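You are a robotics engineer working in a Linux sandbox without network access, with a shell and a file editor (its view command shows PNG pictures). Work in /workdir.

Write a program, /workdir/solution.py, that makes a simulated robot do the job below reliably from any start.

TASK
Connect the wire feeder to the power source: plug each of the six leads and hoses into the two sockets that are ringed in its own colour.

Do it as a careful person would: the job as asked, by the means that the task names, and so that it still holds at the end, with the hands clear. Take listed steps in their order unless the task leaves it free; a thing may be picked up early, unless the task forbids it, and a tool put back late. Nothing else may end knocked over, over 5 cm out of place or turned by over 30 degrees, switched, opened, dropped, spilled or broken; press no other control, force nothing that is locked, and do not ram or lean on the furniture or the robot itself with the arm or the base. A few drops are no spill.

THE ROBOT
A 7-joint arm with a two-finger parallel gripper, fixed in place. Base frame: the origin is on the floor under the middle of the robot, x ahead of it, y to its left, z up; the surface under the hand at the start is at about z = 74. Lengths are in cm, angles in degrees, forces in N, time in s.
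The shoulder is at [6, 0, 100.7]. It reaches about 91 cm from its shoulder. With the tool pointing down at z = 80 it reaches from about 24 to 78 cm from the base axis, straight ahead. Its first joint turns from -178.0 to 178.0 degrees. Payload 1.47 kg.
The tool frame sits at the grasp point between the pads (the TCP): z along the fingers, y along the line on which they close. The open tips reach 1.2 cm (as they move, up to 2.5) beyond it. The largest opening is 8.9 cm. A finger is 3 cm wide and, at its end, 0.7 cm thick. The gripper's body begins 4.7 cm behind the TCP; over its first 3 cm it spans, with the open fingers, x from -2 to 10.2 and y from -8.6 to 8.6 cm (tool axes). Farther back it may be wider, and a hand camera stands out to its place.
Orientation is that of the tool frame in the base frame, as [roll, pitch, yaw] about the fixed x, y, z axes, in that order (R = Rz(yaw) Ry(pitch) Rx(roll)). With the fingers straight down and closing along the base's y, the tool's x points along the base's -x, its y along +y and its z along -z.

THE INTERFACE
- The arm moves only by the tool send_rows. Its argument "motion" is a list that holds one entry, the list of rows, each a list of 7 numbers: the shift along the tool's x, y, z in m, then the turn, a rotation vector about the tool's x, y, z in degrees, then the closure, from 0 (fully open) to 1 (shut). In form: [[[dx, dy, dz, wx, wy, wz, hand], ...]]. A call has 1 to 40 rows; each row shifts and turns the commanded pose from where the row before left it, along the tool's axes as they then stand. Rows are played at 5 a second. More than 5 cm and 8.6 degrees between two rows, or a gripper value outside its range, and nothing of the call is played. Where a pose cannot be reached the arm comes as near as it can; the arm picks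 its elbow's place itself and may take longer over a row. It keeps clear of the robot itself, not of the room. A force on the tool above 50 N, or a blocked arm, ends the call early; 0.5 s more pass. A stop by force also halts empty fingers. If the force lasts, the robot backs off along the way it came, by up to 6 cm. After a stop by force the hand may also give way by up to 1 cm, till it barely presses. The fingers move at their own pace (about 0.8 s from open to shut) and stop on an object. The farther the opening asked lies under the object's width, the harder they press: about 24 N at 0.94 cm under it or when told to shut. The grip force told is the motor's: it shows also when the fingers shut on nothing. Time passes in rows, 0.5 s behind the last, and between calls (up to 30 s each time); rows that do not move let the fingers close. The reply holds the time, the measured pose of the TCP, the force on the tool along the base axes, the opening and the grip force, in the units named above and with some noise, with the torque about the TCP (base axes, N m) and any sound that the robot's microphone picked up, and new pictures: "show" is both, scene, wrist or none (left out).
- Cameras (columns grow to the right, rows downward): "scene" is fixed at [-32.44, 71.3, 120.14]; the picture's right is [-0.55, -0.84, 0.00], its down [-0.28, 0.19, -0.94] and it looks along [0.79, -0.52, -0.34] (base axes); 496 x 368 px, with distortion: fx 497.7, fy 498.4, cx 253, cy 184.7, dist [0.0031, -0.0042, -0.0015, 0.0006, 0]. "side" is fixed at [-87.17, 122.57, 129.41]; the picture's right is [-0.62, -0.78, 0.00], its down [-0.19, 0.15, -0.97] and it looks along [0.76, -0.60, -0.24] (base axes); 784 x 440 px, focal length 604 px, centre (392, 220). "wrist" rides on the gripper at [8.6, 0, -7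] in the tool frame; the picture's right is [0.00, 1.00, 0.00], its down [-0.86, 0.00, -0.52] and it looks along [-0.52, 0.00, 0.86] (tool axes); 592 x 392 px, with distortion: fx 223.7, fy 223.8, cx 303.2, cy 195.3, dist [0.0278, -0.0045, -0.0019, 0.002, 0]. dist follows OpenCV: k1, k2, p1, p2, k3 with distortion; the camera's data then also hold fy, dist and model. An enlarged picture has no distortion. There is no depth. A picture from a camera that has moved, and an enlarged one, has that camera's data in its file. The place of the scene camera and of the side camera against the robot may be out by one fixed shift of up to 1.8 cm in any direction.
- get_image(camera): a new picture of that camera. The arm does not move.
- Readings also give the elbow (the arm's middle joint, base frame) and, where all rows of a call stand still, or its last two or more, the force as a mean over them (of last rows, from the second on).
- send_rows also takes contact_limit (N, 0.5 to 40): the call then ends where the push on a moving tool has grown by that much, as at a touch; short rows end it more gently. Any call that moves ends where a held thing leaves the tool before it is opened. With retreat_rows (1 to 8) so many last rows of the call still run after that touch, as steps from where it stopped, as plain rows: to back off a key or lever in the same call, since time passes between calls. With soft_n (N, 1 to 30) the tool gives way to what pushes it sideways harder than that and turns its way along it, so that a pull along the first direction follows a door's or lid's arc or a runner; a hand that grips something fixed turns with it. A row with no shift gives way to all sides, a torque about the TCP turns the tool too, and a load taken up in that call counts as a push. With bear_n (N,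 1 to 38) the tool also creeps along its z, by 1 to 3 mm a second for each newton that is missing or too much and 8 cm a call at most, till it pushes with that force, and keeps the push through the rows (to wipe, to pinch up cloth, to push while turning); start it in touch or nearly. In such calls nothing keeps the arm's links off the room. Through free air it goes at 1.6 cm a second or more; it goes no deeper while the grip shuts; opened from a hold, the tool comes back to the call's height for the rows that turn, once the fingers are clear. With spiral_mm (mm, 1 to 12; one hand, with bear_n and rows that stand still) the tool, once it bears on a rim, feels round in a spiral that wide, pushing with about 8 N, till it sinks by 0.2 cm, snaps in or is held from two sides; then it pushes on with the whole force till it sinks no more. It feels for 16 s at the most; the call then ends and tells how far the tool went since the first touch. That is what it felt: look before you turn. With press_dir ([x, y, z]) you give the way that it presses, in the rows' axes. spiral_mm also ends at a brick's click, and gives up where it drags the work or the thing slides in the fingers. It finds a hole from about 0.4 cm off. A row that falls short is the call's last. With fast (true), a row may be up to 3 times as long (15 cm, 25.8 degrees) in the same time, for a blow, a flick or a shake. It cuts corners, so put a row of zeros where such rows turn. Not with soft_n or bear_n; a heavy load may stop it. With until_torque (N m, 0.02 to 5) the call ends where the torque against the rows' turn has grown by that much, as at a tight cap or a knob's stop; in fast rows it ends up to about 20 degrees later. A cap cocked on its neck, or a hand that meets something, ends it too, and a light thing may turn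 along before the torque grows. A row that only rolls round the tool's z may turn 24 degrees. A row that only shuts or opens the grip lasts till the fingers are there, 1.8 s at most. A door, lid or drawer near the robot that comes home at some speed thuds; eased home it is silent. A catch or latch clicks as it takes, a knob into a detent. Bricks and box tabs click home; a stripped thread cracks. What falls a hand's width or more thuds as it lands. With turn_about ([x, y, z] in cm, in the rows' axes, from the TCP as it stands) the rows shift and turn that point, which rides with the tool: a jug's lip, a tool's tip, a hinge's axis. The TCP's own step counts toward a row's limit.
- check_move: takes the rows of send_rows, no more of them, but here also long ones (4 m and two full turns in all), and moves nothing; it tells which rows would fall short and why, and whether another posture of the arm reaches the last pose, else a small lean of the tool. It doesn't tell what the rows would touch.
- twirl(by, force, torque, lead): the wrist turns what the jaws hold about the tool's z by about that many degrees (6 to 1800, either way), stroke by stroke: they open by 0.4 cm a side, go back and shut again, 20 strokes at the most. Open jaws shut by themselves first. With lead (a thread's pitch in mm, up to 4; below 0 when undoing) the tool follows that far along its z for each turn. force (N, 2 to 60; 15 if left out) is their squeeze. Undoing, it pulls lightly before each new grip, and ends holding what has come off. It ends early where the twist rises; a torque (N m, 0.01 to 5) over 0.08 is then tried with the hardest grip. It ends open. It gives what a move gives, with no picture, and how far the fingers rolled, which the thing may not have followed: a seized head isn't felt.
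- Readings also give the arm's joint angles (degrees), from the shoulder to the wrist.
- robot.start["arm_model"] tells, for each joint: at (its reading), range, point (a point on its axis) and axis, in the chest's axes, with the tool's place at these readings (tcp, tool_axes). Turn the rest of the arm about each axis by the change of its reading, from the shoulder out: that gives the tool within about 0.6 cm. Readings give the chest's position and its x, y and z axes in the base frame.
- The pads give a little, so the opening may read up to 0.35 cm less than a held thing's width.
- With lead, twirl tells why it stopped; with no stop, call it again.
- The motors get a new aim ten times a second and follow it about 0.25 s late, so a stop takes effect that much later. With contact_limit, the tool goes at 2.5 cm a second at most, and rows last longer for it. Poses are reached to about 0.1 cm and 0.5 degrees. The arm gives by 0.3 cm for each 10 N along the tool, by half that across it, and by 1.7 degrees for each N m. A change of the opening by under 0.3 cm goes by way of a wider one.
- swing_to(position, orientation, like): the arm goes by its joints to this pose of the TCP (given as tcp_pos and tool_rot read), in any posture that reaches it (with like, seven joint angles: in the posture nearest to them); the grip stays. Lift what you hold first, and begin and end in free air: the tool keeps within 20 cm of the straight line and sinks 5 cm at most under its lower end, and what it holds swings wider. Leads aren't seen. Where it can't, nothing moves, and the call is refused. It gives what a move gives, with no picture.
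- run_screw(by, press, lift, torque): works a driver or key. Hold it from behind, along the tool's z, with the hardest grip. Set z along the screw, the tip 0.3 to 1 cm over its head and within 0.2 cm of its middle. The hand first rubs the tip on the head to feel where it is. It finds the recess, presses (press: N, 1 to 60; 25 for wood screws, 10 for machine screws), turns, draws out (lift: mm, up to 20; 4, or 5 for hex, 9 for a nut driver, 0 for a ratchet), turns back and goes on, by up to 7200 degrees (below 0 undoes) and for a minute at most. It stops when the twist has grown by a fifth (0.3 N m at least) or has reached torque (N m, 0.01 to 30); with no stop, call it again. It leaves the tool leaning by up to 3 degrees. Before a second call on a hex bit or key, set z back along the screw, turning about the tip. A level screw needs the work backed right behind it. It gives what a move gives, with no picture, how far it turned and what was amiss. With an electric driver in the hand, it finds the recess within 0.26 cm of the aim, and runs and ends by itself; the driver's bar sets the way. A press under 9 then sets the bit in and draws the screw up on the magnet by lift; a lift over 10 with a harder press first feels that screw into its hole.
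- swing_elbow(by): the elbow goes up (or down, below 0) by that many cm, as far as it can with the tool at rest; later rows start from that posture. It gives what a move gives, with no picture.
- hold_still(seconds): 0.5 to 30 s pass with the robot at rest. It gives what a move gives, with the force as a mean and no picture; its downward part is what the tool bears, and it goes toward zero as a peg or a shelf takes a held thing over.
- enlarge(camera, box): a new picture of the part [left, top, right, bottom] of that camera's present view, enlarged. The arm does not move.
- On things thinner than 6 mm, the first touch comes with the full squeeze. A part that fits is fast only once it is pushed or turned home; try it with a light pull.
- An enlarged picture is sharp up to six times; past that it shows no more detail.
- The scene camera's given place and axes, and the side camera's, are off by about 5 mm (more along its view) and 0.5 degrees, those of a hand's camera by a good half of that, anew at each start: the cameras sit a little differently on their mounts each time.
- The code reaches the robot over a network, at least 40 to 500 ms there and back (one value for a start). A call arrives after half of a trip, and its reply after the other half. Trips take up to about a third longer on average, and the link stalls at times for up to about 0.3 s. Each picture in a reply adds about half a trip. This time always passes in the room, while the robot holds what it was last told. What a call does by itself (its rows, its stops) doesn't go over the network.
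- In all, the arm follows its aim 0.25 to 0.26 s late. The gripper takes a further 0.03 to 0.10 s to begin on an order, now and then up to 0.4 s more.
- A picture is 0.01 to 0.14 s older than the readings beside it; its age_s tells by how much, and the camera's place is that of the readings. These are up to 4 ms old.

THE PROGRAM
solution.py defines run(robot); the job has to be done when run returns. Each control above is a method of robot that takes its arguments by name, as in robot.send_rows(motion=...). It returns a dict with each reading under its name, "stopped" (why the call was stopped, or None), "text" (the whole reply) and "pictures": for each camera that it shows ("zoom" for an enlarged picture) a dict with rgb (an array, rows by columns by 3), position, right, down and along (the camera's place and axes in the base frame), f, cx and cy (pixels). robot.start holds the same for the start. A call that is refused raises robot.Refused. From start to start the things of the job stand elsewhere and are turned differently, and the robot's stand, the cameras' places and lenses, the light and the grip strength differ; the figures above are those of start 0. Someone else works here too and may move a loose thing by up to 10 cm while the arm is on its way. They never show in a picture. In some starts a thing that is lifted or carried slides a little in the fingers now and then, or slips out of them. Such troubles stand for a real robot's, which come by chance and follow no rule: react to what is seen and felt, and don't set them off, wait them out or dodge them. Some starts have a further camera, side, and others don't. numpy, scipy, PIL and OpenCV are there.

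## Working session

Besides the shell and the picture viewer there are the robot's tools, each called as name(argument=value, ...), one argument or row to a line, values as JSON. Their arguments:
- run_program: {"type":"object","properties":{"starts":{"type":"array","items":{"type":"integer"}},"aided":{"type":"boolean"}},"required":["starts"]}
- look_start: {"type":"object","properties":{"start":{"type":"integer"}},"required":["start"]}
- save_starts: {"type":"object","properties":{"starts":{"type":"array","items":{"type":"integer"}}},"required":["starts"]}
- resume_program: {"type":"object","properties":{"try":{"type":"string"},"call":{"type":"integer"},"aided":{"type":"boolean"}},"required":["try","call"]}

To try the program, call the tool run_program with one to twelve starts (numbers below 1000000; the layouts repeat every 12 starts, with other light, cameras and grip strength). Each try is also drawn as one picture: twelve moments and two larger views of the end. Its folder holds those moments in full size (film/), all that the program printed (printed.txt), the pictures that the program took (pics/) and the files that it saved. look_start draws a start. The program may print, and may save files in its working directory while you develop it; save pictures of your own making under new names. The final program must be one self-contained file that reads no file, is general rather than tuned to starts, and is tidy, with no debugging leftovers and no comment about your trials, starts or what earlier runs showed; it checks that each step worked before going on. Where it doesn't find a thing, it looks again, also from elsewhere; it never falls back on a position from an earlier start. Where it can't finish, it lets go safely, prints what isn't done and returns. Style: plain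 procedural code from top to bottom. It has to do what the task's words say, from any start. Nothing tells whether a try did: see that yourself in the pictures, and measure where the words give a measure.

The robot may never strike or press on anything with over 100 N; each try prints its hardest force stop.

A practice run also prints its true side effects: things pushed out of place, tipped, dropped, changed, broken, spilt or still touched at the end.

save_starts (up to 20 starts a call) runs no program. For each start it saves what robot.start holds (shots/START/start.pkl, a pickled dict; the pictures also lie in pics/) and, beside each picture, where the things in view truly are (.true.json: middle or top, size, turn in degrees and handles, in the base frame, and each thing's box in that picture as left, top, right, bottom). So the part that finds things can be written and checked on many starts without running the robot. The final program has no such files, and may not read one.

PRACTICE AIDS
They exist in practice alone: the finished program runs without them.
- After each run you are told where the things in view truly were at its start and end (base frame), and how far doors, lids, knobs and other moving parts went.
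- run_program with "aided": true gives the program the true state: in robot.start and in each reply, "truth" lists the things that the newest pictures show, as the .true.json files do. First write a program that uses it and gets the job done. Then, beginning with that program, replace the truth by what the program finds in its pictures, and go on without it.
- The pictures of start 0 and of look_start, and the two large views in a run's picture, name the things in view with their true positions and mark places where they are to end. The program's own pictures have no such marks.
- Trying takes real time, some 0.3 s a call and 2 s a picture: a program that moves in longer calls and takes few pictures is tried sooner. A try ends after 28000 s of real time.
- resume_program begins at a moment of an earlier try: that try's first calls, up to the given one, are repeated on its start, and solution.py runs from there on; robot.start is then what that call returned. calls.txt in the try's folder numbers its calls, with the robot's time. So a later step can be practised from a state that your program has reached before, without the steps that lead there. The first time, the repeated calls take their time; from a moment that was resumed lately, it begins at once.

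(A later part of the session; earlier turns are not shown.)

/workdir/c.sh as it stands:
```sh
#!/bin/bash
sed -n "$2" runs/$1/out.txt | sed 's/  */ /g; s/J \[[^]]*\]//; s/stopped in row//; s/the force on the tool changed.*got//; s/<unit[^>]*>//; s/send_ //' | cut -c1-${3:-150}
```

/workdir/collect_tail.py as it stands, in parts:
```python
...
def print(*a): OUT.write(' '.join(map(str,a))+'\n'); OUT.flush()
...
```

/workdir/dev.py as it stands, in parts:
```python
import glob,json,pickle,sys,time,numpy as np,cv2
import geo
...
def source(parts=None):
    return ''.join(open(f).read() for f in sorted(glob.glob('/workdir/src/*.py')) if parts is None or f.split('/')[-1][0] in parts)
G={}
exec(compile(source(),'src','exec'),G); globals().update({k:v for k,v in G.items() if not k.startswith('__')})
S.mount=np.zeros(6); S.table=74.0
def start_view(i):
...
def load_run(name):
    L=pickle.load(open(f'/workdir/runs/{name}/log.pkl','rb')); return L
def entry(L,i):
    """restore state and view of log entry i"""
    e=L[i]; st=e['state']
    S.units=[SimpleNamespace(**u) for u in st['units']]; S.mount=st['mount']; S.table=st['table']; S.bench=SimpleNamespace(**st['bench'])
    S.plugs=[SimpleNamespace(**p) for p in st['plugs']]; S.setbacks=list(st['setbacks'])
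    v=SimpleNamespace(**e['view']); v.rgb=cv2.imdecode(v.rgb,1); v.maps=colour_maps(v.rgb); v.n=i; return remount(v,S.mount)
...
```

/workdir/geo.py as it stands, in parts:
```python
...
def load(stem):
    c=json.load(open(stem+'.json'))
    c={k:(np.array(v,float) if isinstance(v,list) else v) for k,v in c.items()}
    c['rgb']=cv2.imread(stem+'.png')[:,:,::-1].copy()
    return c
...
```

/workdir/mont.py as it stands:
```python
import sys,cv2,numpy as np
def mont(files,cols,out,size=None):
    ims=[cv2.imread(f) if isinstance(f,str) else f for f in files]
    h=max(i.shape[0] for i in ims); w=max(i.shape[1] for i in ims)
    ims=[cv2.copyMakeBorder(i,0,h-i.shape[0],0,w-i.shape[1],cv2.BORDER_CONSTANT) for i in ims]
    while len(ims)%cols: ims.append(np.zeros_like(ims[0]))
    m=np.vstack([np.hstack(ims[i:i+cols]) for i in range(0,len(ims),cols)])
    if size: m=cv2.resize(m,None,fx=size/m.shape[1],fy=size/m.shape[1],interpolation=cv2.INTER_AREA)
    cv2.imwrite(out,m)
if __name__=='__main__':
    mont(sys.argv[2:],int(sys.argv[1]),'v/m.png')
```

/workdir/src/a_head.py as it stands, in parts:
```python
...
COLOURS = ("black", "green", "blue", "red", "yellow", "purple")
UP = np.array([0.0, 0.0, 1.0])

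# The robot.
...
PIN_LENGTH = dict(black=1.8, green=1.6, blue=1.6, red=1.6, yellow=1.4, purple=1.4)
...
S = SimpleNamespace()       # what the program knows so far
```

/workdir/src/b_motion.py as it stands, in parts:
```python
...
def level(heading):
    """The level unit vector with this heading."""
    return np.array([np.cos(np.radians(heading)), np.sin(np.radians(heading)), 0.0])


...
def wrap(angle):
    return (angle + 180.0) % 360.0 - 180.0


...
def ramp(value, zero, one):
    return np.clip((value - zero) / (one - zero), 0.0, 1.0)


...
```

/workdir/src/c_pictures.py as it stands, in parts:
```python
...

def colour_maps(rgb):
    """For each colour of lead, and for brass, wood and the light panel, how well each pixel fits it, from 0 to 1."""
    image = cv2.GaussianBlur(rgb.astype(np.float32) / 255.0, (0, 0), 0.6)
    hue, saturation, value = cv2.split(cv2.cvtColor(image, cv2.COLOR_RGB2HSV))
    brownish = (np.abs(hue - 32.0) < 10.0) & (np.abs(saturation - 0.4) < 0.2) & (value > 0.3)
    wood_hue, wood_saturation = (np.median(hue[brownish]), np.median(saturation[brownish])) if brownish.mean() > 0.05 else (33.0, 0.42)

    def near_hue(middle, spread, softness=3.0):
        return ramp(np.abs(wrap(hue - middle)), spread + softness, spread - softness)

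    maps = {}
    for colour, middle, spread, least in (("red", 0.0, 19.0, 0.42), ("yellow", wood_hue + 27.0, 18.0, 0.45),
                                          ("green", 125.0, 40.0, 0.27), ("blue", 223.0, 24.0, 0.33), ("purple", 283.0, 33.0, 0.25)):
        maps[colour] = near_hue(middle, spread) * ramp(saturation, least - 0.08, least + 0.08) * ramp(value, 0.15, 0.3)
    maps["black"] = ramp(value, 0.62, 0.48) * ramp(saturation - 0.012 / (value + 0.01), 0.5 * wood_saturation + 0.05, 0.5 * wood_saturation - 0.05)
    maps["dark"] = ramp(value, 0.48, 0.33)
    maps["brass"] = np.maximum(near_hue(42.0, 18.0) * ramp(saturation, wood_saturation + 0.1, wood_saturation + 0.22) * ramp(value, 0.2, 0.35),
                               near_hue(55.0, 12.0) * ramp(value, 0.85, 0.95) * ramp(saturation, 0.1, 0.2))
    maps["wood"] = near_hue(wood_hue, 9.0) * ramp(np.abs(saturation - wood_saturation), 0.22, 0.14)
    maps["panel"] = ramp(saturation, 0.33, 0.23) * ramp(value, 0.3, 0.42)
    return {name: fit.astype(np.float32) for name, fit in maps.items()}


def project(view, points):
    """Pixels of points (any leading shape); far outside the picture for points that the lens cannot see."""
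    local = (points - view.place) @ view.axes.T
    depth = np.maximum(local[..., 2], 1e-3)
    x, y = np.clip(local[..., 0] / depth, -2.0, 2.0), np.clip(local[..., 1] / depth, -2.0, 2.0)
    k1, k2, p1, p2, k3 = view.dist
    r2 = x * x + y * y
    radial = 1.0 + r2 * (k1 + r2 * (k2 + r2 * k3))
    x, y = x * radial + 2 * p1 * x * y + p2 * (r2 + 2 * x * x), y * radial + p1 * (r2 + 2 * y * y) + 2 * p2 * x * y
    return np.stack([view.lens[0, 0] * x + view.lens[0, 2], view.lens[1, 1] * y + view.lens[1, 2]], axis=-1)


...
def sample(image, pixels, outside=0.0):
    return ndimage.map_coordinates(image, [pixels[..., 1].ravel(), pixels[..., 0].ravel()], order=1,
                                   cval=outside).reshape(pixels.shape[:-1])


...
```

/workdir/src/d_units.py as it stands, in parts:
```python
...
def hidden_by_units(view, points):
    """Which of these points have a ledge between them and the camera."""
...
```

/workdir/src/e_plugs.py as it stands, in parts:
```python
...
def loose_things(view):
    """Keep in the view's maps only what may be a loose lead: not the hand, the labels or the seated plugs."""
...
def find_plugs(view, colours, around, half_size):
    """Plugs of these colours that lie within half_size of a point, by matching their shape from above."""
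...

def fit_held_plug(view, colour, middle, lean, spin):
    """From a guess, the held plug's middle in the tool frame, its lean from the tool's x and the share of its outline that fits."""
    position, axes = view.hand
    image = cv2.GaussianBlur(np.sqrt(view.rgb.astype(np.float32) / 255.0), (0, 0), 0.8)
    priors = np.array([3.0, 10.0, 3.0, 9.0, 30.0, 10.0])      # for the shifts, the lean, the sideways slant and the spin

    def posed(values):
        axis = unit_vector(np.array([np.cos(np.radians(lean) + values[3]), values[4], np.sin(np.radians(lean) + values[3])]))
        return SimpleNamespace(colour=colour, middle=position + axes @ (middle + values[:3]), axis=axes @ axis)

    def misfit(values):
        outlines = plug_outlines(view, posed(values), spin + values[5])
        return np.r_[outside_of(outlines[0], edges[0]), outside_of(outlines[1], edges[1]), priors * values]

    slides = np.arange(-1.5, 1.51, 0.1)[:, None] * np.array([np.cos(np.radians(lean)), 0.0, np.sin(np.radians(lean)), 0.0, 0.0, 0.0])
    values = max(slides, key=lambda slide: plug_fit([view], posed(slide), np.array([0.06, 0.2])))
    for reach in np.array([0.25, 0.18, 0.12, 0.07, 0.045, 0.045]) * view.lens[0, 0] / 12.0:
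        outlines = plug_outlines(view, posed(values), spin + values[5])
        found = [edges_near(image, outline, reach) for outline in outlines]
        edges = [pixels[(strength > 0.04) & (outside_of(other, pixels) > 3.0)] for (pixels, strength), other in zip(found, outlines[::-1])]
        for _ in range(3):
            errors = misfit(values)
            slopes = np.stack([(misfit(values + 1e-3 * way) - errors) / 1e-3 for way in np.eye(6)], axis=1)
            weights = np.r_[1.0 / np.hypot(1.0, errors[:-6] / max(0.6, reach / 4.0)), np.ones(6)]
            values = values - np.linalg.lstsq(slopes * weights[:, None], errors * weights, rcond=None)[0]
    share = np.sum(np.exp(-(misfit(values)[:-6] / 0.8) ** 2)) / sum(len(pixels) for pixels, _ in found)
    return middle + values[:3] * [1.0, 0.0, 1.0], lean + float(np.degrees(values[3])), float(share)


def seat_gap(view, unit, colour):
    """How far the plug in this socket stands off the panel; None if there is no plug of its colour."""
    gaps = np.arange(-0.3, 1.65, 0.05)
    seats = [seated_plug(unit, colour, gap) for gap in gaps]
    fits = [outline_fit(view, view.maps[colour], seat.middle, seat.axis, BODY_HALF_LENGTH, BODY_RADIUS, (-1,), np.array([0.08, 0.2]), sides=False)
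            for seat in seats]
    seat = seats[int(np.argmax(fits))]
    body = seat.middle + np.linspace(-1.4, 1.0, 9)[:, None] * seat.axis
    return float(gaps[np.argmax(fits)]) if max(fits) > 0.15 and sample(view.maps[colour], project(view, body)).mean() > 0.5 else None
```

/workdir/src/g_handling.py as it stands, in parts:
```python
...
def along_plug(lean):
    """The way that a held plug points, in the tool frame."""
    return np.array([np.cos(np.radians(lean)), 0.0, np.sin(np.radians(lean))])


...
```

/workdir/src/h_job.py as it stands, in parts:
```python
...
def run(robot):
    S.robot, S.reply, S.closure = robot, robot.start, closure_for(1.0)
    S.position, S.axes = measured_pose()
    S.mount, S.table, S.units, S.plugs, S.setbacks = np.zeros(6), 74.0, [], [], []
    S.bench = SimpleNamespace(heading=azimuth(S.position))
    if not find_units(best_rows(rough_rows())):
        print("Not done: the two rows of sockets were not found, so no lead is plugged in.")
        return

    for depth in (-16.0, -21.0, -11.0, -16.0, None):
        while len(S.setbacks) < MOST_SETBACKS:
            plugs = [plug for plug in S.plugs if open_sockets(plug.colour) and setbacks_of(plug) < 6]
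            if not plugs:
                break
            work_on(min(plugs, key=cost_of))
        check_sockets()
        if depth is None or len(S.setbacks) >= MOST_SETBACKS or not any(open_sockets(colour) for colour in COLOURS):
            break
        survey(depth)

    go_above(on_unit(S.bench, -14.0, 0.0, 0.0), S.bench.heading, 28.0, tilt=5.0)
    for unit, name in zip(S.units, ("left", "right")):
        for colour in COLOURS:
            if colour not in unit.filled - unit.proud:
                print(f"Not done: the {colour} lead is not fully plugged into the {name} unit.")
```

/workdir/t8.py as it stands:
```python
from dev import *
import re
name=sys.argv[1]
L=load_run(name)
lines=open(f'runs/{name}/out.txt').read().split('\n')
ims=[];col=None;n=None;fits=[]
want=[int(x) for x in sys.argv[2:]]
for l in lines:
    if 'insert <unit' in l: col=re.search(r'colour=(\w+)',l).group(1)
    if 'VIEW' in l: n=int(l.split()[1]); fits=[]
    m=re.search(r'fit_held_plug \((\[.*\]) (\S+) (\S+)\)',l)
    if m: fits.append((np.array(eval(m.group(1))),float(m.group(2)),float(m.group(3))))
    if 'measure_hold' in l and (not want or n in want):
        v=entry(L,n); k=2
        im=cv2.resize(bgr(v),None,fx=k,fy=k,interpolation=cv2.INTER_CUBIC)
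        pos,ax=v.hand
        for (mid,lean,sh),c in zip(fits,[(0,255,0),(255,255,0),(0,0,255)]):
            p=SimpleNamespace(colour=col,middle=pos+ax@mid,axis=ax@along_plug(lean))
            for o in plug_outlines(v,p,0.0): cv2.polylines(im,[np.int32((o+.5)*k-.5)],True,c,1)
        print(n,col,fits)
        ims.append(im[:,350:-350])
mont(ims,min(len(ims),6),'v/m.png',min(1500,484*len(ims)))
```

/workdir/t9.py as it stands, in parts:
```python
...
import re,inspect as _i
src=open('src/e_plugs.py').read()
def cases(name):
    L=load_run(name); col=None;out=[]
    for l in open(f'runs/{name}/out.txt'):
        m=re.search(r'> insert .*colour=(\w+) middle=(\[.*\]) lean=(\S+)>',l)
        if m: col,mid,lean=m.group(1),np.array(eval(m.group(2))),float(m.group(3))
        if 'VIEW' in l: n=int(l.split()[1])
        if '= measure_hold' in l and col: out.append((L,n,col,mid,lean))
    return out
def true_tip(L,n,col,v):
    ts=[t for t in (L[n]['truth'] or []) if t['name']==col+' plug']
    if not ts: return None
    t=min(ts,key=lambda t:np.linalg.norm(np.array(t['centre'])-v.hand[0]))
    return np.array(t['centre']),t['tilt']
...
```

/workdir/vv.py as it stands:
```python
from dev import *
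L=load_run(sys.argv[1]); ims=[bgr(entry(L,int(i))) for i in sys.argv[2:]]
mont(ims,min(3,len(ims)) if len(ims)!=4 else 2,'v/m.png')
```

View /workdir/v/m.png

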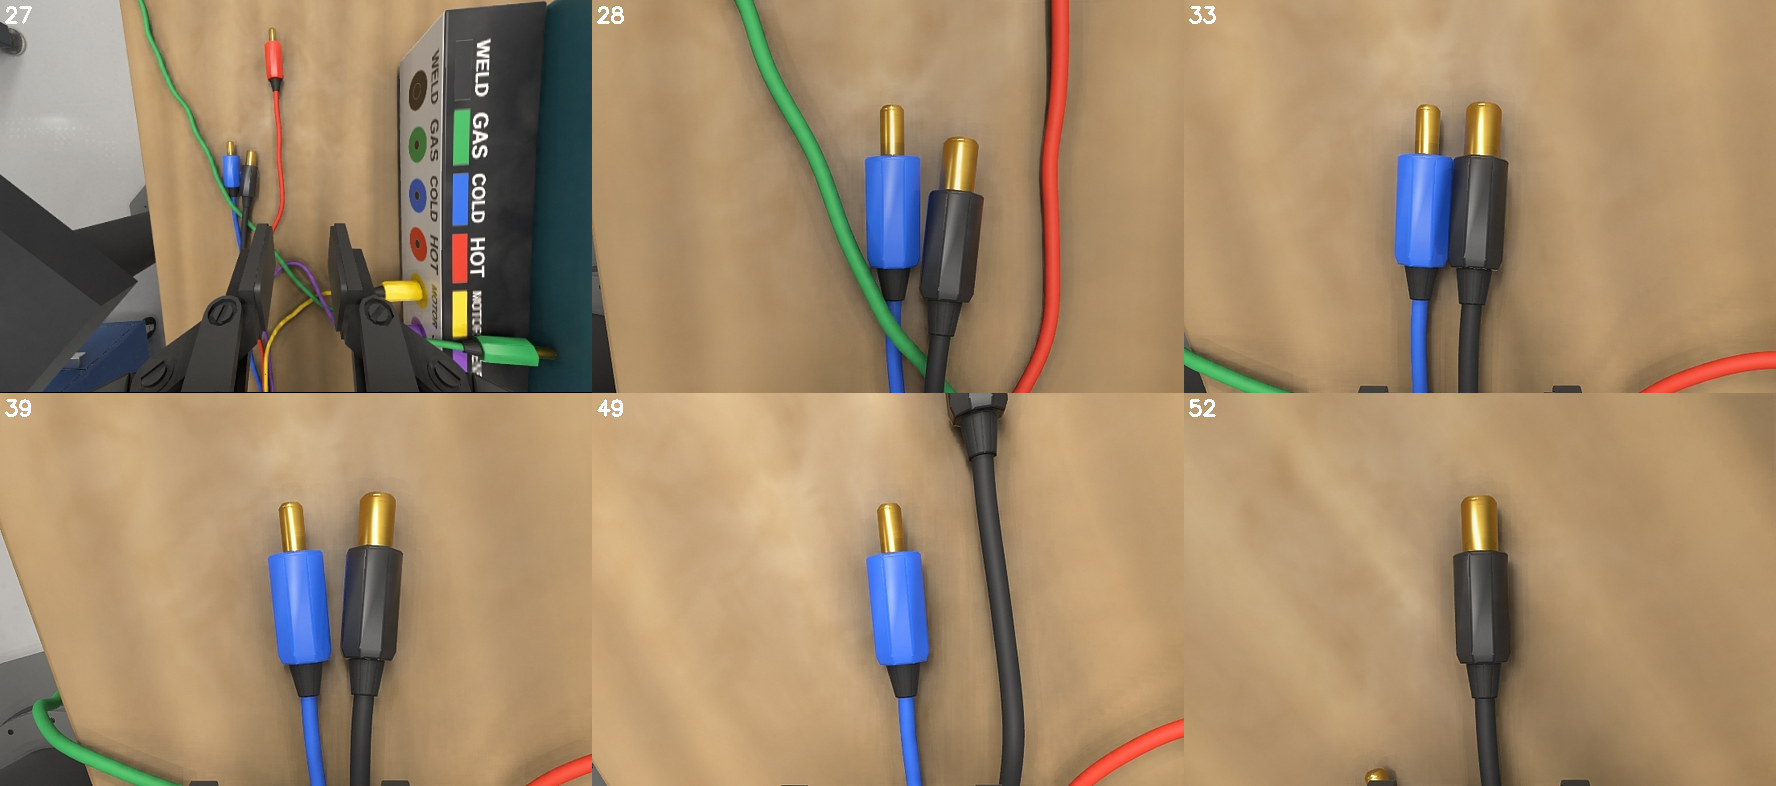

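```bash
cd /workdir
cat > t10.py <<'E'
from dev import *
import collections
# pixel stats on the top of true plugs in zoomed views
D=collections.defaultdict(list); W=collections.defaultdict(list)
for name in sys.argv[1:]:
    L=load_run(name)
    for i,e in enumerate(L):
        if not e['truth'] or e['view']['lens'][0,0]<300 or e['state']['closure']==1.0: continue
        v=entry(L,i); im=cv2.GaussianBlur(v.rgb.astype(np.float32)/255,(0,0),0.6); hsv=cv2.cvtColor(im,cv2.COLOR_RGB2HSV)
        W[name].append(np.median(hsv[v.maps['wood']>.5],axis=0) if (v.maps['wood']>.5).any() else [np.nan]*3)
        for t in e['truth']:
            if not t['name'].endswith('plug'): continue
            c=np.array(t['centre']); ax=level(t['yaw']+90)
            a,b=np.meshgrid(np.linspace(-1.1,1.1,8),np.linspace(-.6,.6,9))
            px=project(v,c+a[...,None]*ax+b[...,None]*level(t['yaw']))
            if px.min()<0 or px[...,0].max()>590 or px[...,1].max()>390: continue
            q=np.round(px).astype(int); col=t['name'].split()[0]
            D[name,col].append((hsv[q[...,1],q[...,0]].reshape(-1,3),v.maps[col][q[...,1],q[...,0]].mean(),i))
for name in sys.argv[1:]:
    print(name,'wood',np.round(np.nanmin(W[name],axis=0),2),np.round(np.nanmax(W[name],axis=0),2))
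    for col in COLOURS[:5]:
        x=D[name,col]
        if not x: continue
        h=np.vstack([a for a,_,_ in x]); h[:,0]=wrap(h[:,0]) if col=='red' else h[:,0]
        worst=min(x,key=lambda a:a[1])
        print('  ',col[:3],len(x),'H',np.round(np.percentile(h[:,0],[3,50,97])),'S',np.round(np.percentile(h[:,1],[3,15,50,97]),2),'V',np.round(np.percentile(h[:,2],[3,50,97]),2),'map %.2f worst %.2f @%d'%(np.mean([a[1] for a in x]),worst[1],worst[2]))
E
python3 t10.py 012_start2 013_start1 014_start3
```

```text
012_start2 wood [29.99  0.45  0.48] [31.13  0.48  0.84]
   bla 5 H [19. 27. 38.] S [0.13 0.14 0.15 0.25] V [0.17 0.25 0.58] map 0.93 worst 0.88 @40
   gre 5 H [117. 126. 129.] S [0.35 0.42 0.52 0.58] V [0.41 0.55 0.83] map 1.00 worst 0.99 @47
   blu 6 H [222. 224. 226.] S [0.43 0.57 0.66 0.72] V [0.55 0.79 0.94] map 1.00 worst 0.97 @12
   red 4 H [6. 7. 9.] S [0.5  0.65 0.77 0.84] V [0.71 0.92 1.  ] map 1.00 worst 0.98 @46
   yel 5 H [44. 47. 58.] S [0.51 0.63 0.82 0.91] V [0.69 0.93 1.  ] map 0.99 worst 0.97 @12
013_start1 wood [33.2   0.37  0.41] [34.12  0.42  0.77]
   bla 11 H [  9.  35. 250.] S [0.01 0.02 0.04 0.39] V [0.14 0.26 0.54] map 0.82 worst 0.63 @52
   gre 12 H [ 32. 130. 135.] S [0.12 0.38 0.47 0.63] V [0.21 0.66 0.78] map 0.54 worst 0.00 @33
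   blu 11 H [221. 222. 224.] S [0.45 0.58 0.68 0.77] V [0.63 0.88 1.  ] map 1.00 worst 1.00 @12
   red 8 H [5. 6. 8.] S [0.44 0.54 0.73 0.82] V [0.61 0.89 1.  ] map 0.96 worst 0.85 @41
   yel 8 H [47. 50. 55.] S [0.45 0.59 0.75 0.88] V [0.65 0.94 1.  ] map 0.97 worst 0.87 @41
014_start3 wood [34.5   0.25  0.51] [39.62  0.29  0.79]
   bla 15 H [203. 215. 251.] S [0.07 0.12 0.14 0.17] V [0.19 0.3  0.68] map 0.70 worst 0.56 @48
   gre 14 H [141. 143. 149.] S [0.37 0.46 0.59 0.65] V [0.51 0.75 0.87] map 1.00 worst 0.99 @71
   blu 16 H [216. 221. 224.] S [0.46 0.59 0.67 0.78] V [0.82 0.98 1.  ] map 1.00 worst 0.96 @20
   red 16 H [-3.  4.  6.] S [0.27 0.38 0.62 0.76] V [0.74 0.9  0.95] map 0.81 worst 0.72 @51
   yel 19 H [53. 61. 75.] S [0.15 0.32 0.5  0.78] V [0.75 0.94 1.  ] map 0.59 worst 0.12 @29
```

```bash
cd /workdir && cat > t11.py <<'E'
from dev import *
import os
for i in sorted(int(x) for x in os.listdir('shots') if x.isdigit()):
    s=pickle.load(open(f'shots/{i}/start.pkl','rb')); o=''
    for cam in ('wrist','scene','side'):
        if cam not in s['pictures']: continue
        im=cv2.GaussianBlur(np.asarray(s['pictures'][cam]['rgb']).astype(np.float32)/255,(0,0),0.6); h,sa,v=cv2.split(cv2.cvtColor(im,cv2.COLOR_RGB2HSV))
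        b=(abs(h-33)<13)&(sa>0.16)&(sa<0.62)&(v>0.3)
        b2=b&(sa>0.75*np.percentile(sa[b],80)) if b.any() else b
        o+=' | %s %.2f/%.2f h%.0f s%.2f/%.2f'%(cam[:2],b.mean(),b2.mean(),np.median(h[b2]),np.median(sa[b]),np.median(sa[b2]))
    print(i,o)
E
python3 t11.py 2>/dev/null
```

```text
0  | wr 0.42/0.39 h33 s0.38/0.39 | sc 0.22/0.21 h33 s0.43/0.44 | si 0.07/0.06 h34 s0.39/0.39
1  | wr 0.28/0.26 h34 s0.40/0.41 | sc 0.30/0.29 h39 s0.36/0.36 | si 0.27/0.24 h33 s0.46/0.47
2  | wr 0.50/0.39 h31 s0.46/0.48 | sc 0.27/0.26 h36 s0.40/0.40 | si 0.19/0.18 h32 s0.47/0.47
3  | wr 0.35/0.32 h36 s0.30/0.30 | sc 0.22/0.21 h27 s0.43/0.43 | si 0.20/0.20 h35 s0.36/0.36
4  | wr 0.27/0.25 h34 s0.37/0.37 | sc 0.30/0.29 h34 s0.38/0.38 | si 0.18/0.18 h34 s0.41/0.41
5  | wr 0.44/0.42 h34 s0.42/0.42 | sc 0.21/0.20 h36 s0.39/0.39 | si 0.18/0.17 h35 s0.42/0.42
6  | wr 0.35/0.34 h35 s0.40/0.40 | sc 0.29/0.27 h36 s0.39/0.39 | si 0.19/0.19 h38 s0.37/0.37
7  | wr 0.50/0.47 h34 s0.43/0.43 | sc 0.22/0.21 h37 s0.40/0.40 | si 0.26/0.25 h32 s0.44/0.44
8  | wr 0.27/0.23 h30 s0.42/0.43 | sc 0.22/0.19 h31 s0.46/0.46 | si 0.13/0.12 h31 s0.44/0.44
9  | wr 0.38/0.36 h35 s0.40/0.40 | sc 0.33/0.31 h33 s0.41/0.41 | si 0.20/0.20 h35 s0.39/0.39
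10  | wr 0.19/0.18 h35 s0.39/0.39 | sc 0.24/0.22 h33 s0.40/0.41 | si 0.22/0.21 h31 s0.46/0.46
11  | wr 0.24/0.23 h34 s0.36/0.36 | sc 0.25/0.24 h36 s0.33/0.34 | si 0.20/0.20 h33 s0.42/0.42
12  | wr 0.48/0.45 h32 s0.43/0.44 | sc 0.19/0.19 h33 s0.44/0.44 | si 0.12/0.10 h32 s0.46/0.46
13  | wr 0.35/0.34 h33 s0.40/0.40 | sc 0.31/0.29 h31 s0.39/0.40 | si 0.22/0.20 h30 s0.47/0.47
14  | wr 0.40/0.33 h32 s0.44/0.46 | sc 0.27/0.23 h34 s0.46/0.47 | si 0.29/0.15 h31 s0.41/0.47
15  | wr 0.35/0.34 h36 s0.33/0.33 | sc 0.22/0.21 h36 s0.35/0.35 | si 0.09/0.08 h35 s0.34/0.34
16  | wr 0.38/0.35 h33 s0.46/0.46 | sc 0.31/0.29 h31 s0.42/0.42 | si 0.18/0.18 h36 s0.38/0.38
17  | wr 0.42/0.39 h32 s0.43/0.43 | sc 0.27/0.25 h36 s0.35/0.35 | si 0.21/0.20 h36 s0.40/0.40
18  | wr 0.27/0.26 h31 s0.42/0.42 | sc 0.19/0.19 h33 s0.41/0.41 | si 0.11/0.10 h33 s0.41/0.41
19  | wr 0.44/0.42 h37 s0.39/0.39 | sc 0.48/0.34 h33 s0.45/0.46 | si 0.24/0.23 h34 s0.46/0.46
20  | wr 0.37/0.35 h34 s0.42/0.42 | sc 0.24/0.23 h34 s0.42/0.42 | si 0.32/0.12 h30 s0.22/0.51
21  | wr 0.50/0.48 h35 s0.37/0.37 | sc 0.22/0.22 h32 s0.39/0.39 | si 0.21/0.20 h32 s0.46/0.46
22  | wr 0.29/0.22 h30 s0.44/0.45 | sc 0.24/0.22 h33 s0.41/0.41 | si 0.18/0.16 h31 s0.47/0.47
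23  | wr 0.29/0.28 h33 s0.42/0.42 | sc 0.28/0.27 h33 s0.39/0.39 | si 0.21/0.20 h31 s0.47/0.47
25  | wr 0.31/0.29 h35 s0.34/0.34 | sc 0.26/0.24 h33 s0.30/0.30 | si 0.22/0.22 h38 s0.33/0.33
27  | wr 0.30/0.28 h33 s0.38/0.39 | sc 0.27/0.26 h34 s0.40/0.40 | si 0.11/0.10 h33 s0.41/0.41
30  | wr 0.44/0.39 h33 s0.44/0.45 | sc 0.25/0.24 h35 s0.44/0.44 | si 0.16/0.14 h36 s0.41/0.41
33  | wr 0.42/0.40 h36 s0.43/0.43 | sc 0.24/0.19 h34 s0.44/0.45 | si 0.17/0.16 h36 s0.43/0.43
37  | wr 0.39/0.38 h36 s0.34/0.34 | sc 0.32/0.30 h39 s0.30/0.30 | si 0.24/0.23 h41 s0.25/0.25
39  | wr 0.47/0.46 h33 s0.38/0.39 | sc 0.20/0.18 h35 s0.30/0.31 | si 0.22/0.21 h31 s0.42/0.42
42  | wr 0.44/0.42 h31 s0.41/0.41 | sc 0.20/0.18 h32 s0.41/0.41 | si 0.20/0.20 h33 s0.43/0.43
45  | wr 0.37/0.35 h36 s0.42/0.42 | sc 0.22/0.20 h36 s0.43/0.44 | si 0.18/0.17 h37 s0.40/0.40
```

```bash
cd /workdir && cp -r src src_v2 && python3 - <<'E'
p='/workdir/src/c_pictures.py'; s=open(p).read()
a=s.index("def colour_maps(rgb):"); b=s.index("def project(view, points):")
new='''def balanced(rgb):
    """Hue, saturation and value of a picture, with its colour cast taken out by the look of the wooden bench."""
    image = cv2.GaussianBlur(rgb.astype(np.float32) / 255.0, (0, 0), 0.6)
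    hue, saturation, value = cv2.split(cv2.cvtColor(image, cv2.COLOR_RGB2HSV))
    wood = (np.abs(hue - 33.0) < 12.0) & (np.abs(saturation - 0.38) < 0.22) & (np.abs(value - 0.62) < 0.32)
    if wood.mean() > 0.05:
        pixels = image[wood & (saturation > 0.75 * np.percentile(saturation[wood], 80))]
        gains = WOOD_COLOUR / np.median(pixels / pixels[:, :1], axis=0)
        S.gains = (gains / gains.mean()).astype(np.float32)
    return cv2.split(cv2.cvtColor(image * S.gains, cv2.COLOR_RGB2HSV))


def colour_maps(rgb):
    """For each colour of lead, and for brass, wood and the light panel, how well each pixel fits it, from 0 to 1."""
    hue, saturation, value = balanced(rgb)
    gleam = ramp(value, 0.6, 0.9)       # a highlight keeps a thing's hue but pales it

    def near_hue(middle, spread):
        return ramp(np.abs(wrap(hue - middle)), spread + 3.0, spread - 3.0)

    def coloured(least):
        return ramp(saturation, least - 0.07, least + 0.07) * ramp(value, 0.15, 0.3)

    maps = dict(red=near_hue(0.0, 19.0) * coloured(0.42 - 0.17 * gleam),
                yellow=near_hue(61.0, 18.0) * coloured(0.45 - 0.2 * gleam * ramp(hue, 46.0, 51.0)),
                green=near_hue(128.0, 40.0) * coloured(0.26), blue=near_hue(223.0, 24.0) * coloured(0.33),
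                purple=near_hue(283.0, 33.0) * coloured(0.25),
                black=ramp(value, 0.85, 0.68) * ramp(saturation - 0.012 / (value + 0.01), 0.23, 0.13),
                dark=ramp(value, 0.48, 0.33),
                brass=np.maximum(near_hue(42.0, 18.0) * coloured(0.54), near_hue(55.0, 12.0) * ramp(value, 0.85, 0.95) * coloured(0.15)),
                wood=near_hue(34.0, 9.0) * ramp(np.abs(saturation - 0.39), 0.22, 0.14),
                panel=ramp(saturation, 0.3, 0.2) * ramp(value, 0.3, 0.42))
    return {name: fit.astype(np.float32) for name, fit in maps.items()}


'''
open(p,'w').write(s[:a]+new+s[b:])
p='/workdir/src/a_head.py'; s=open(p).read()
s=s.replace('UP = np.array([0.0, 0.0, 1.0])\n','WOOD_COLOUR = np.array([1.0, 0.835, 0.62])\nUP = np.array([0.0, 0.0, 1.0])\n')
open(p,'w').write(s)
p='/workdir/src/h_job.py'; s=open(p).read()
s=s.replace("S.mount, S.table, S.units, S.plugs, S.setbacks = np.zeros(6), 74.0, [], [], []","S.mount, S.gains, S.table = np.zeros(6), np.ones(3, np.float32), 74.0\n    S.units, S.plugs, S.setbacks = [], [], []")
open(p,'w').write(s)
p='/workdir/dev.py'; s=open(p).read()
s=s.replace("S.mount=np.zeros(6); S.table=74.0","S.mount=np.zeros(6); S.table=74.0; S.gains=np.ones(3,np.float32)")
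s=s.replace("glob.glob('/workdir/src/*.py')","glob.glob('/workdir/%s/*.py'%os.environ.get('SRC','src'))").replace("import glob,json","import os,glob,json")
open(p,'w').write(s)
E
python3 t10.py 012_start2 013_start1 014_start3 | cut -c1-14,70-
cat > t12.py <<'E'
from dev import *
import collections
# detection scores of true loose plugs in wide views, and false positives
for name in sys.argv[1:]:
    L=load_run(name); T=collections.defaultdict(list); F=[]; t0=time.time(); n=0
    wide=[i for i,e in enumerate(L) if e['truth'] and e['view']['lens'][0,0]<300 and len(e['state']['units'])==2 and e['state']['units'][0]['colours']]
    for i in wide[:14]:
        v=loose_things(entry(L,i)); P=find_plugs(v,COLOURS,v.place,34.); n+=1
        tp=[t for t in L[i]['truth'] if t['name'].endswith('plug')]
        for t in tp:
            c=np.array(t['centre']); col=t['name'].split()[0]
            ends=c+np.array([[-3.5],[0],[3.5]])*level(t['yaw']+90)
            if abs(c[2]-74.9)>.4 or sample(v.maps['seen'],project(v,ends)).min()<.5 or hidden_by_units(v,ends).any() or np.linalg.norm((c-v.place)[:2])>1.1*(v.place[2]-c[2]): continue
            T[col].append(max([p.score for p in P if p.colour==col and np.linalg.norm(p.middle-c)<1.2]+[0]))
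        F+=[(i,p.colour[:3],round(p.score,2)) for p in P if p.colour!='purple' and p.score>.4 and not any(t['name'].startswith(p.colour) and np.linalg.norm(p.middle-t['centre'])<3 for t in tp)]
    print(name,'%.1fs'%((time.time()-t0)/n),{c[:3]:(round(float(np.mean(x)),2),round(float(min(x)),2),len(x)) for c,x in T.items()},'\n  false',F)
E
SRC=src_v2 python3 t12.py 012_start2 013_start1 014_start3 & python3 t12.py 012_start2 013_start1 014_start3 > /tmp/o2; wait; echo new; cat /tmp/o2
```

```text
012_start2 woo
   bla 5 H [19ap 1.00 worst 1.00 @28
   gre 5 H [11] map 1.00 worst 1.00 @15
   blu 6 H [22] map 1.00 worst 1.00 @12
   red 4 H [6.1.00 worst 1.00 @15
   yel 5 H [44ap 1.00 worst 1.00 @12
013_start1 woo
   bla 11 H [ 4] map 0.83 worst 0.63 @52
   gre 12 H [ 8] map 0.54 worst 0.00 @33
   blu 11 H [2 ] map 1.00 worst 1.00 @49
   red 8 H [5.0.98 worst 0.88 @41
   yel 8 H [47ap 0.98 worst 0.88 @41
014_start3 woo
   bla 15 H [28] map 1.00 worst 0.99 @48
   gre 14 H [17] map 0.99 worst 0.99 @40
   blu 16 H [2 ] map 0.98 worst 0.79 @20
   red 16 H [-map 1.00 worst 1.00 @86
   yel 19 H [5map 0.96 worst 0.63 @20
012_start2 2.0s {'bla': (0.87, 0.76, 8), 'gre': (0.81, 0.75, 7), 'red': (0.81, 0.77, 4), 'blu': (0.85, 0.78, 5), 'yel': (0.84, 0.77, 3)} 
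  false [(14, 'blu', 0.41), (17, 'blu', 0.48), (17, 'blu', 0.43), (17, 'blu', 0.42), (21, 'blu', 0.46), (33, 'blu', 0.41)]
013_start1 2.1s {'gre': (0.87, 0.85, 2), 'red': (0.86, 0.77, 6), 'bla': (0.89, 0.73, 8), 'blu': (0.87, 0.76, 9), 'yel': (0.93, 0.9, 4)} 
  false [(8, 'bla', 0.58), (14, 'blu', 0.44), (14, 'blu', 0.43), (27, 'blu', 0.49), (27, 'blu', 0.45), (27, 'blu', 0.42), (35, 'blu', 0.43), (40, 'bla', 0.57), (40, 'bla', 0.57)]
014_start3 2.0s {'gre': (0.91, 0.83, 8), 'red': (0.95, 0.82, 4), 'yel': (0.8, 0.56, 10), 'bla': (0.88, 0.75, 10), 'blu': (0.9, 0.82, 5)} 
  false [(8, 'blu', 0.47), (8, 'blu', 0.43), (11, 'blu', 0.45), (11, 'blu', 0.42), (22, 'blu', 0.43), (25, 'blu', 0.46), (25, 'blu', 0.43), (33, 'blu', 0.44), (33, 'blu', 0.43), (36, 'blu', 0.45), (36, 'blu', 0.43)]
new
012_start2 2.0s {'bla': (0.95, 0.85, 8), 'gre': (0.86, 0.77, 7), 'red': (0.84, 0.78, 4), 'blu': (0.88, 0.81, 5), 'yel': (0.87, 0.77, 3)} 
  false [(14, 'blu', 0.47), (14, 'blu', 0.47), (17, 'blu', 0.5), (17, 'blu', 0.5), (17, 'blu', 0.45), (21, 'blu', 0.46), (21, 'blu', 0.44), (21, 'blu', 0.43), (24, 'blu', 0.46), (24, 'blu', 0.44), (24, 'blu', 0.44), (33, 'blu', 0.45), (33, 'blu', 0.44), (33, 'blu', 0.43), (36, 'blu', 0.44), (36, 'blu', 0.44), (36, 'blu', 0.44), (36, 'blu', 0.43), (39, 'blu', 0.56)]
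013_start1 2.1s {'gre': (0.88, 0.86, 2), 'red': (0.86, 0.78, 6), 'bla': (0.92, 0.73, 8), 'blu': (0.87, 0.77, 9), 'yel': (0.95, 0.91, 4)} 
  false [(8, 'bla', 0.54), (14, 'blu', 0.44), (14, 'blu', 0.43), (17, 'blu', 0.4), (20, 'blu', 0.46), (20, 'blu', 0.41), (20, 'blu', 0.41), (27, 'blu', 0.52), (27, 'blu', 0.48), (27, 'blu', 0.45), (35, 'blu', 0.47), (35, 'blu', 0.44), (38, 'bla', 0.43), (40, 'bla', 0.58), (40, 'bla', 0.57)]
014_start3 2.0s {'gre': (0.88, 0.82, 8), 'red': (0.9, 0.76, 4), 'yel': (0.85, 0.61, 10), 'bla': (0.96, 0.86, 10), 'blu': (0.9, 0.83, 5)} 
  false [(8, 'blu', 0.47), (8, 'blu', 0.47), (11, 'blu', 0.46), (11, 'blu', 0.45), (11, 'blu', 0.44), (22, 'blu', 0.45), (22, 'blu', 0.45), (25, 'blu', 0.45), (25, 'blu', 0.43), (25, 'blu', 0.42), (33, 'blu', 0.46), (33, 'blu', 0.44), (33, 'blu', 0.43), (36, 'blu', 0.48), (36, 'blu', 0.47), (36, 'blu', 0.44)]
```

```bash
cd /workdir && cat > t13.py <<'E'
from t9 import *
src=open('src/e_plugs.py').read(); a=src.index('def fit_held_plug'); b=src.index('def seat_gap')
C=[c for n in sys.argv[1:] for c in cases(n)]
V=[]
for L,n,col,mid,lean in C:
    v=entry(L,n); tt=true_tip(L,n,col,v)
    if tt: V.append((v,col,mid,lean,tt))
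def err(v,col,m,le,tt):
    pos,ax=v.hand; c=pos+ax@(m+along_plug(le)*(PIN_LENGTH[col]-1.2)/2); d=ax@along_plug(le)
    pitch=np.degrees(np.arcsin(d[2])); tp=abs(tt[1]-90)
    return c[2]-tt[0][2],pitch,(c-tt[0])@d,tp
print([int(t[4][1]) for t in V])
for pr in ('3.0, 10.0, 3.0, 9.0','3.0, 10.0, 3.0, 100.0','3.0, 10.0, 3.0, 250.0'):
    exec(src[a:b].replace('3.0, 10.0, 3.0, 9.0',pr),G); E=[];o=''
    for v,col,mid,lean,tt in V:
        fits=[G['fit_held_plug'](v,col,mid,lean+ch,sp) for ch,sp in itertools.product((0,-10,10),(0,.39))]
        m,le,sh=max(fits,key=lambda f:f[2]-0.012*abs(f[1]-lean)); e=err(v,col,m,le,tt); E.append(e+(sh,))
    E=np.array(E); lev=E[:,3]<1
    tip=E[lev,0]+3.2*np.radians(E[lev,1])
    print(pr,'level: z %.2f+-%.2f pitch %.1f+-%.1f along %.2f+-%.2f tip %.2f+-%.2f max %.2f minshare %.2f'%(E[lev,0].mean(),E[lev,0].std(),E[lev,1].mean(),E[lev,1].std(),E[lev,2].mean(),E[lev,2].std(),tip.mean(),tip.std(),abs(tip).max(),E[:,4].min()),'others',[(int(e[3]),round(e[1],1),round(e[0],2)) for e in E[~lev]])
E
python3 t13.py 012_start2 013_start1 014_start3 | sed 's/np.float64//g'
```

```text
[90, 93, 90, 90, 90, 90, 90, 90, 90, 90, 90, 90, 90, 90, 90, 90, 86, 90, 91, 100, 90, 90, 90, 90, 90, 90, 90, 90, 90]
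3.0, 10.0, 3.0, 9.0 level: z -0.04+-0.07 pitch -1.0+-0.8 along -0.11+-0.05 tip -0.10+-0.10 max 0.33 minshare 0.45 others [(3, (0.4), (-0.04)), (4, (-4.7), (-0.14)), (1, (1.7), (0.06)), (10, (8.4), (-0.25))]
3.0, 10.0, 3.0, 100.0 level: z -0.02+-0.07 pitch -0.2+-0.2 along -0.11+-0.05 tip -0.03+-0.08 max 0.26 minshare 0.42 others [(3, (0.0), (-0.05)), (4, (-0.9), (-0.08)), (1, (0.0), (-0.03)), (10, (9.5), (-0.2))]
3.0, 10.0, 3.0, 250.0 level: z -0.02+-0.07 pitch -0.1+-0.2 along -0.11+-0.05 tip -0.02+-0.08 max 0.23 minshare 0.41 others [(3, (0.0), (-0.05)), (4, (-0.1), (-0.06)), (1, (0.1), (0.01)), (10, (0.2), (-0.41))]
```

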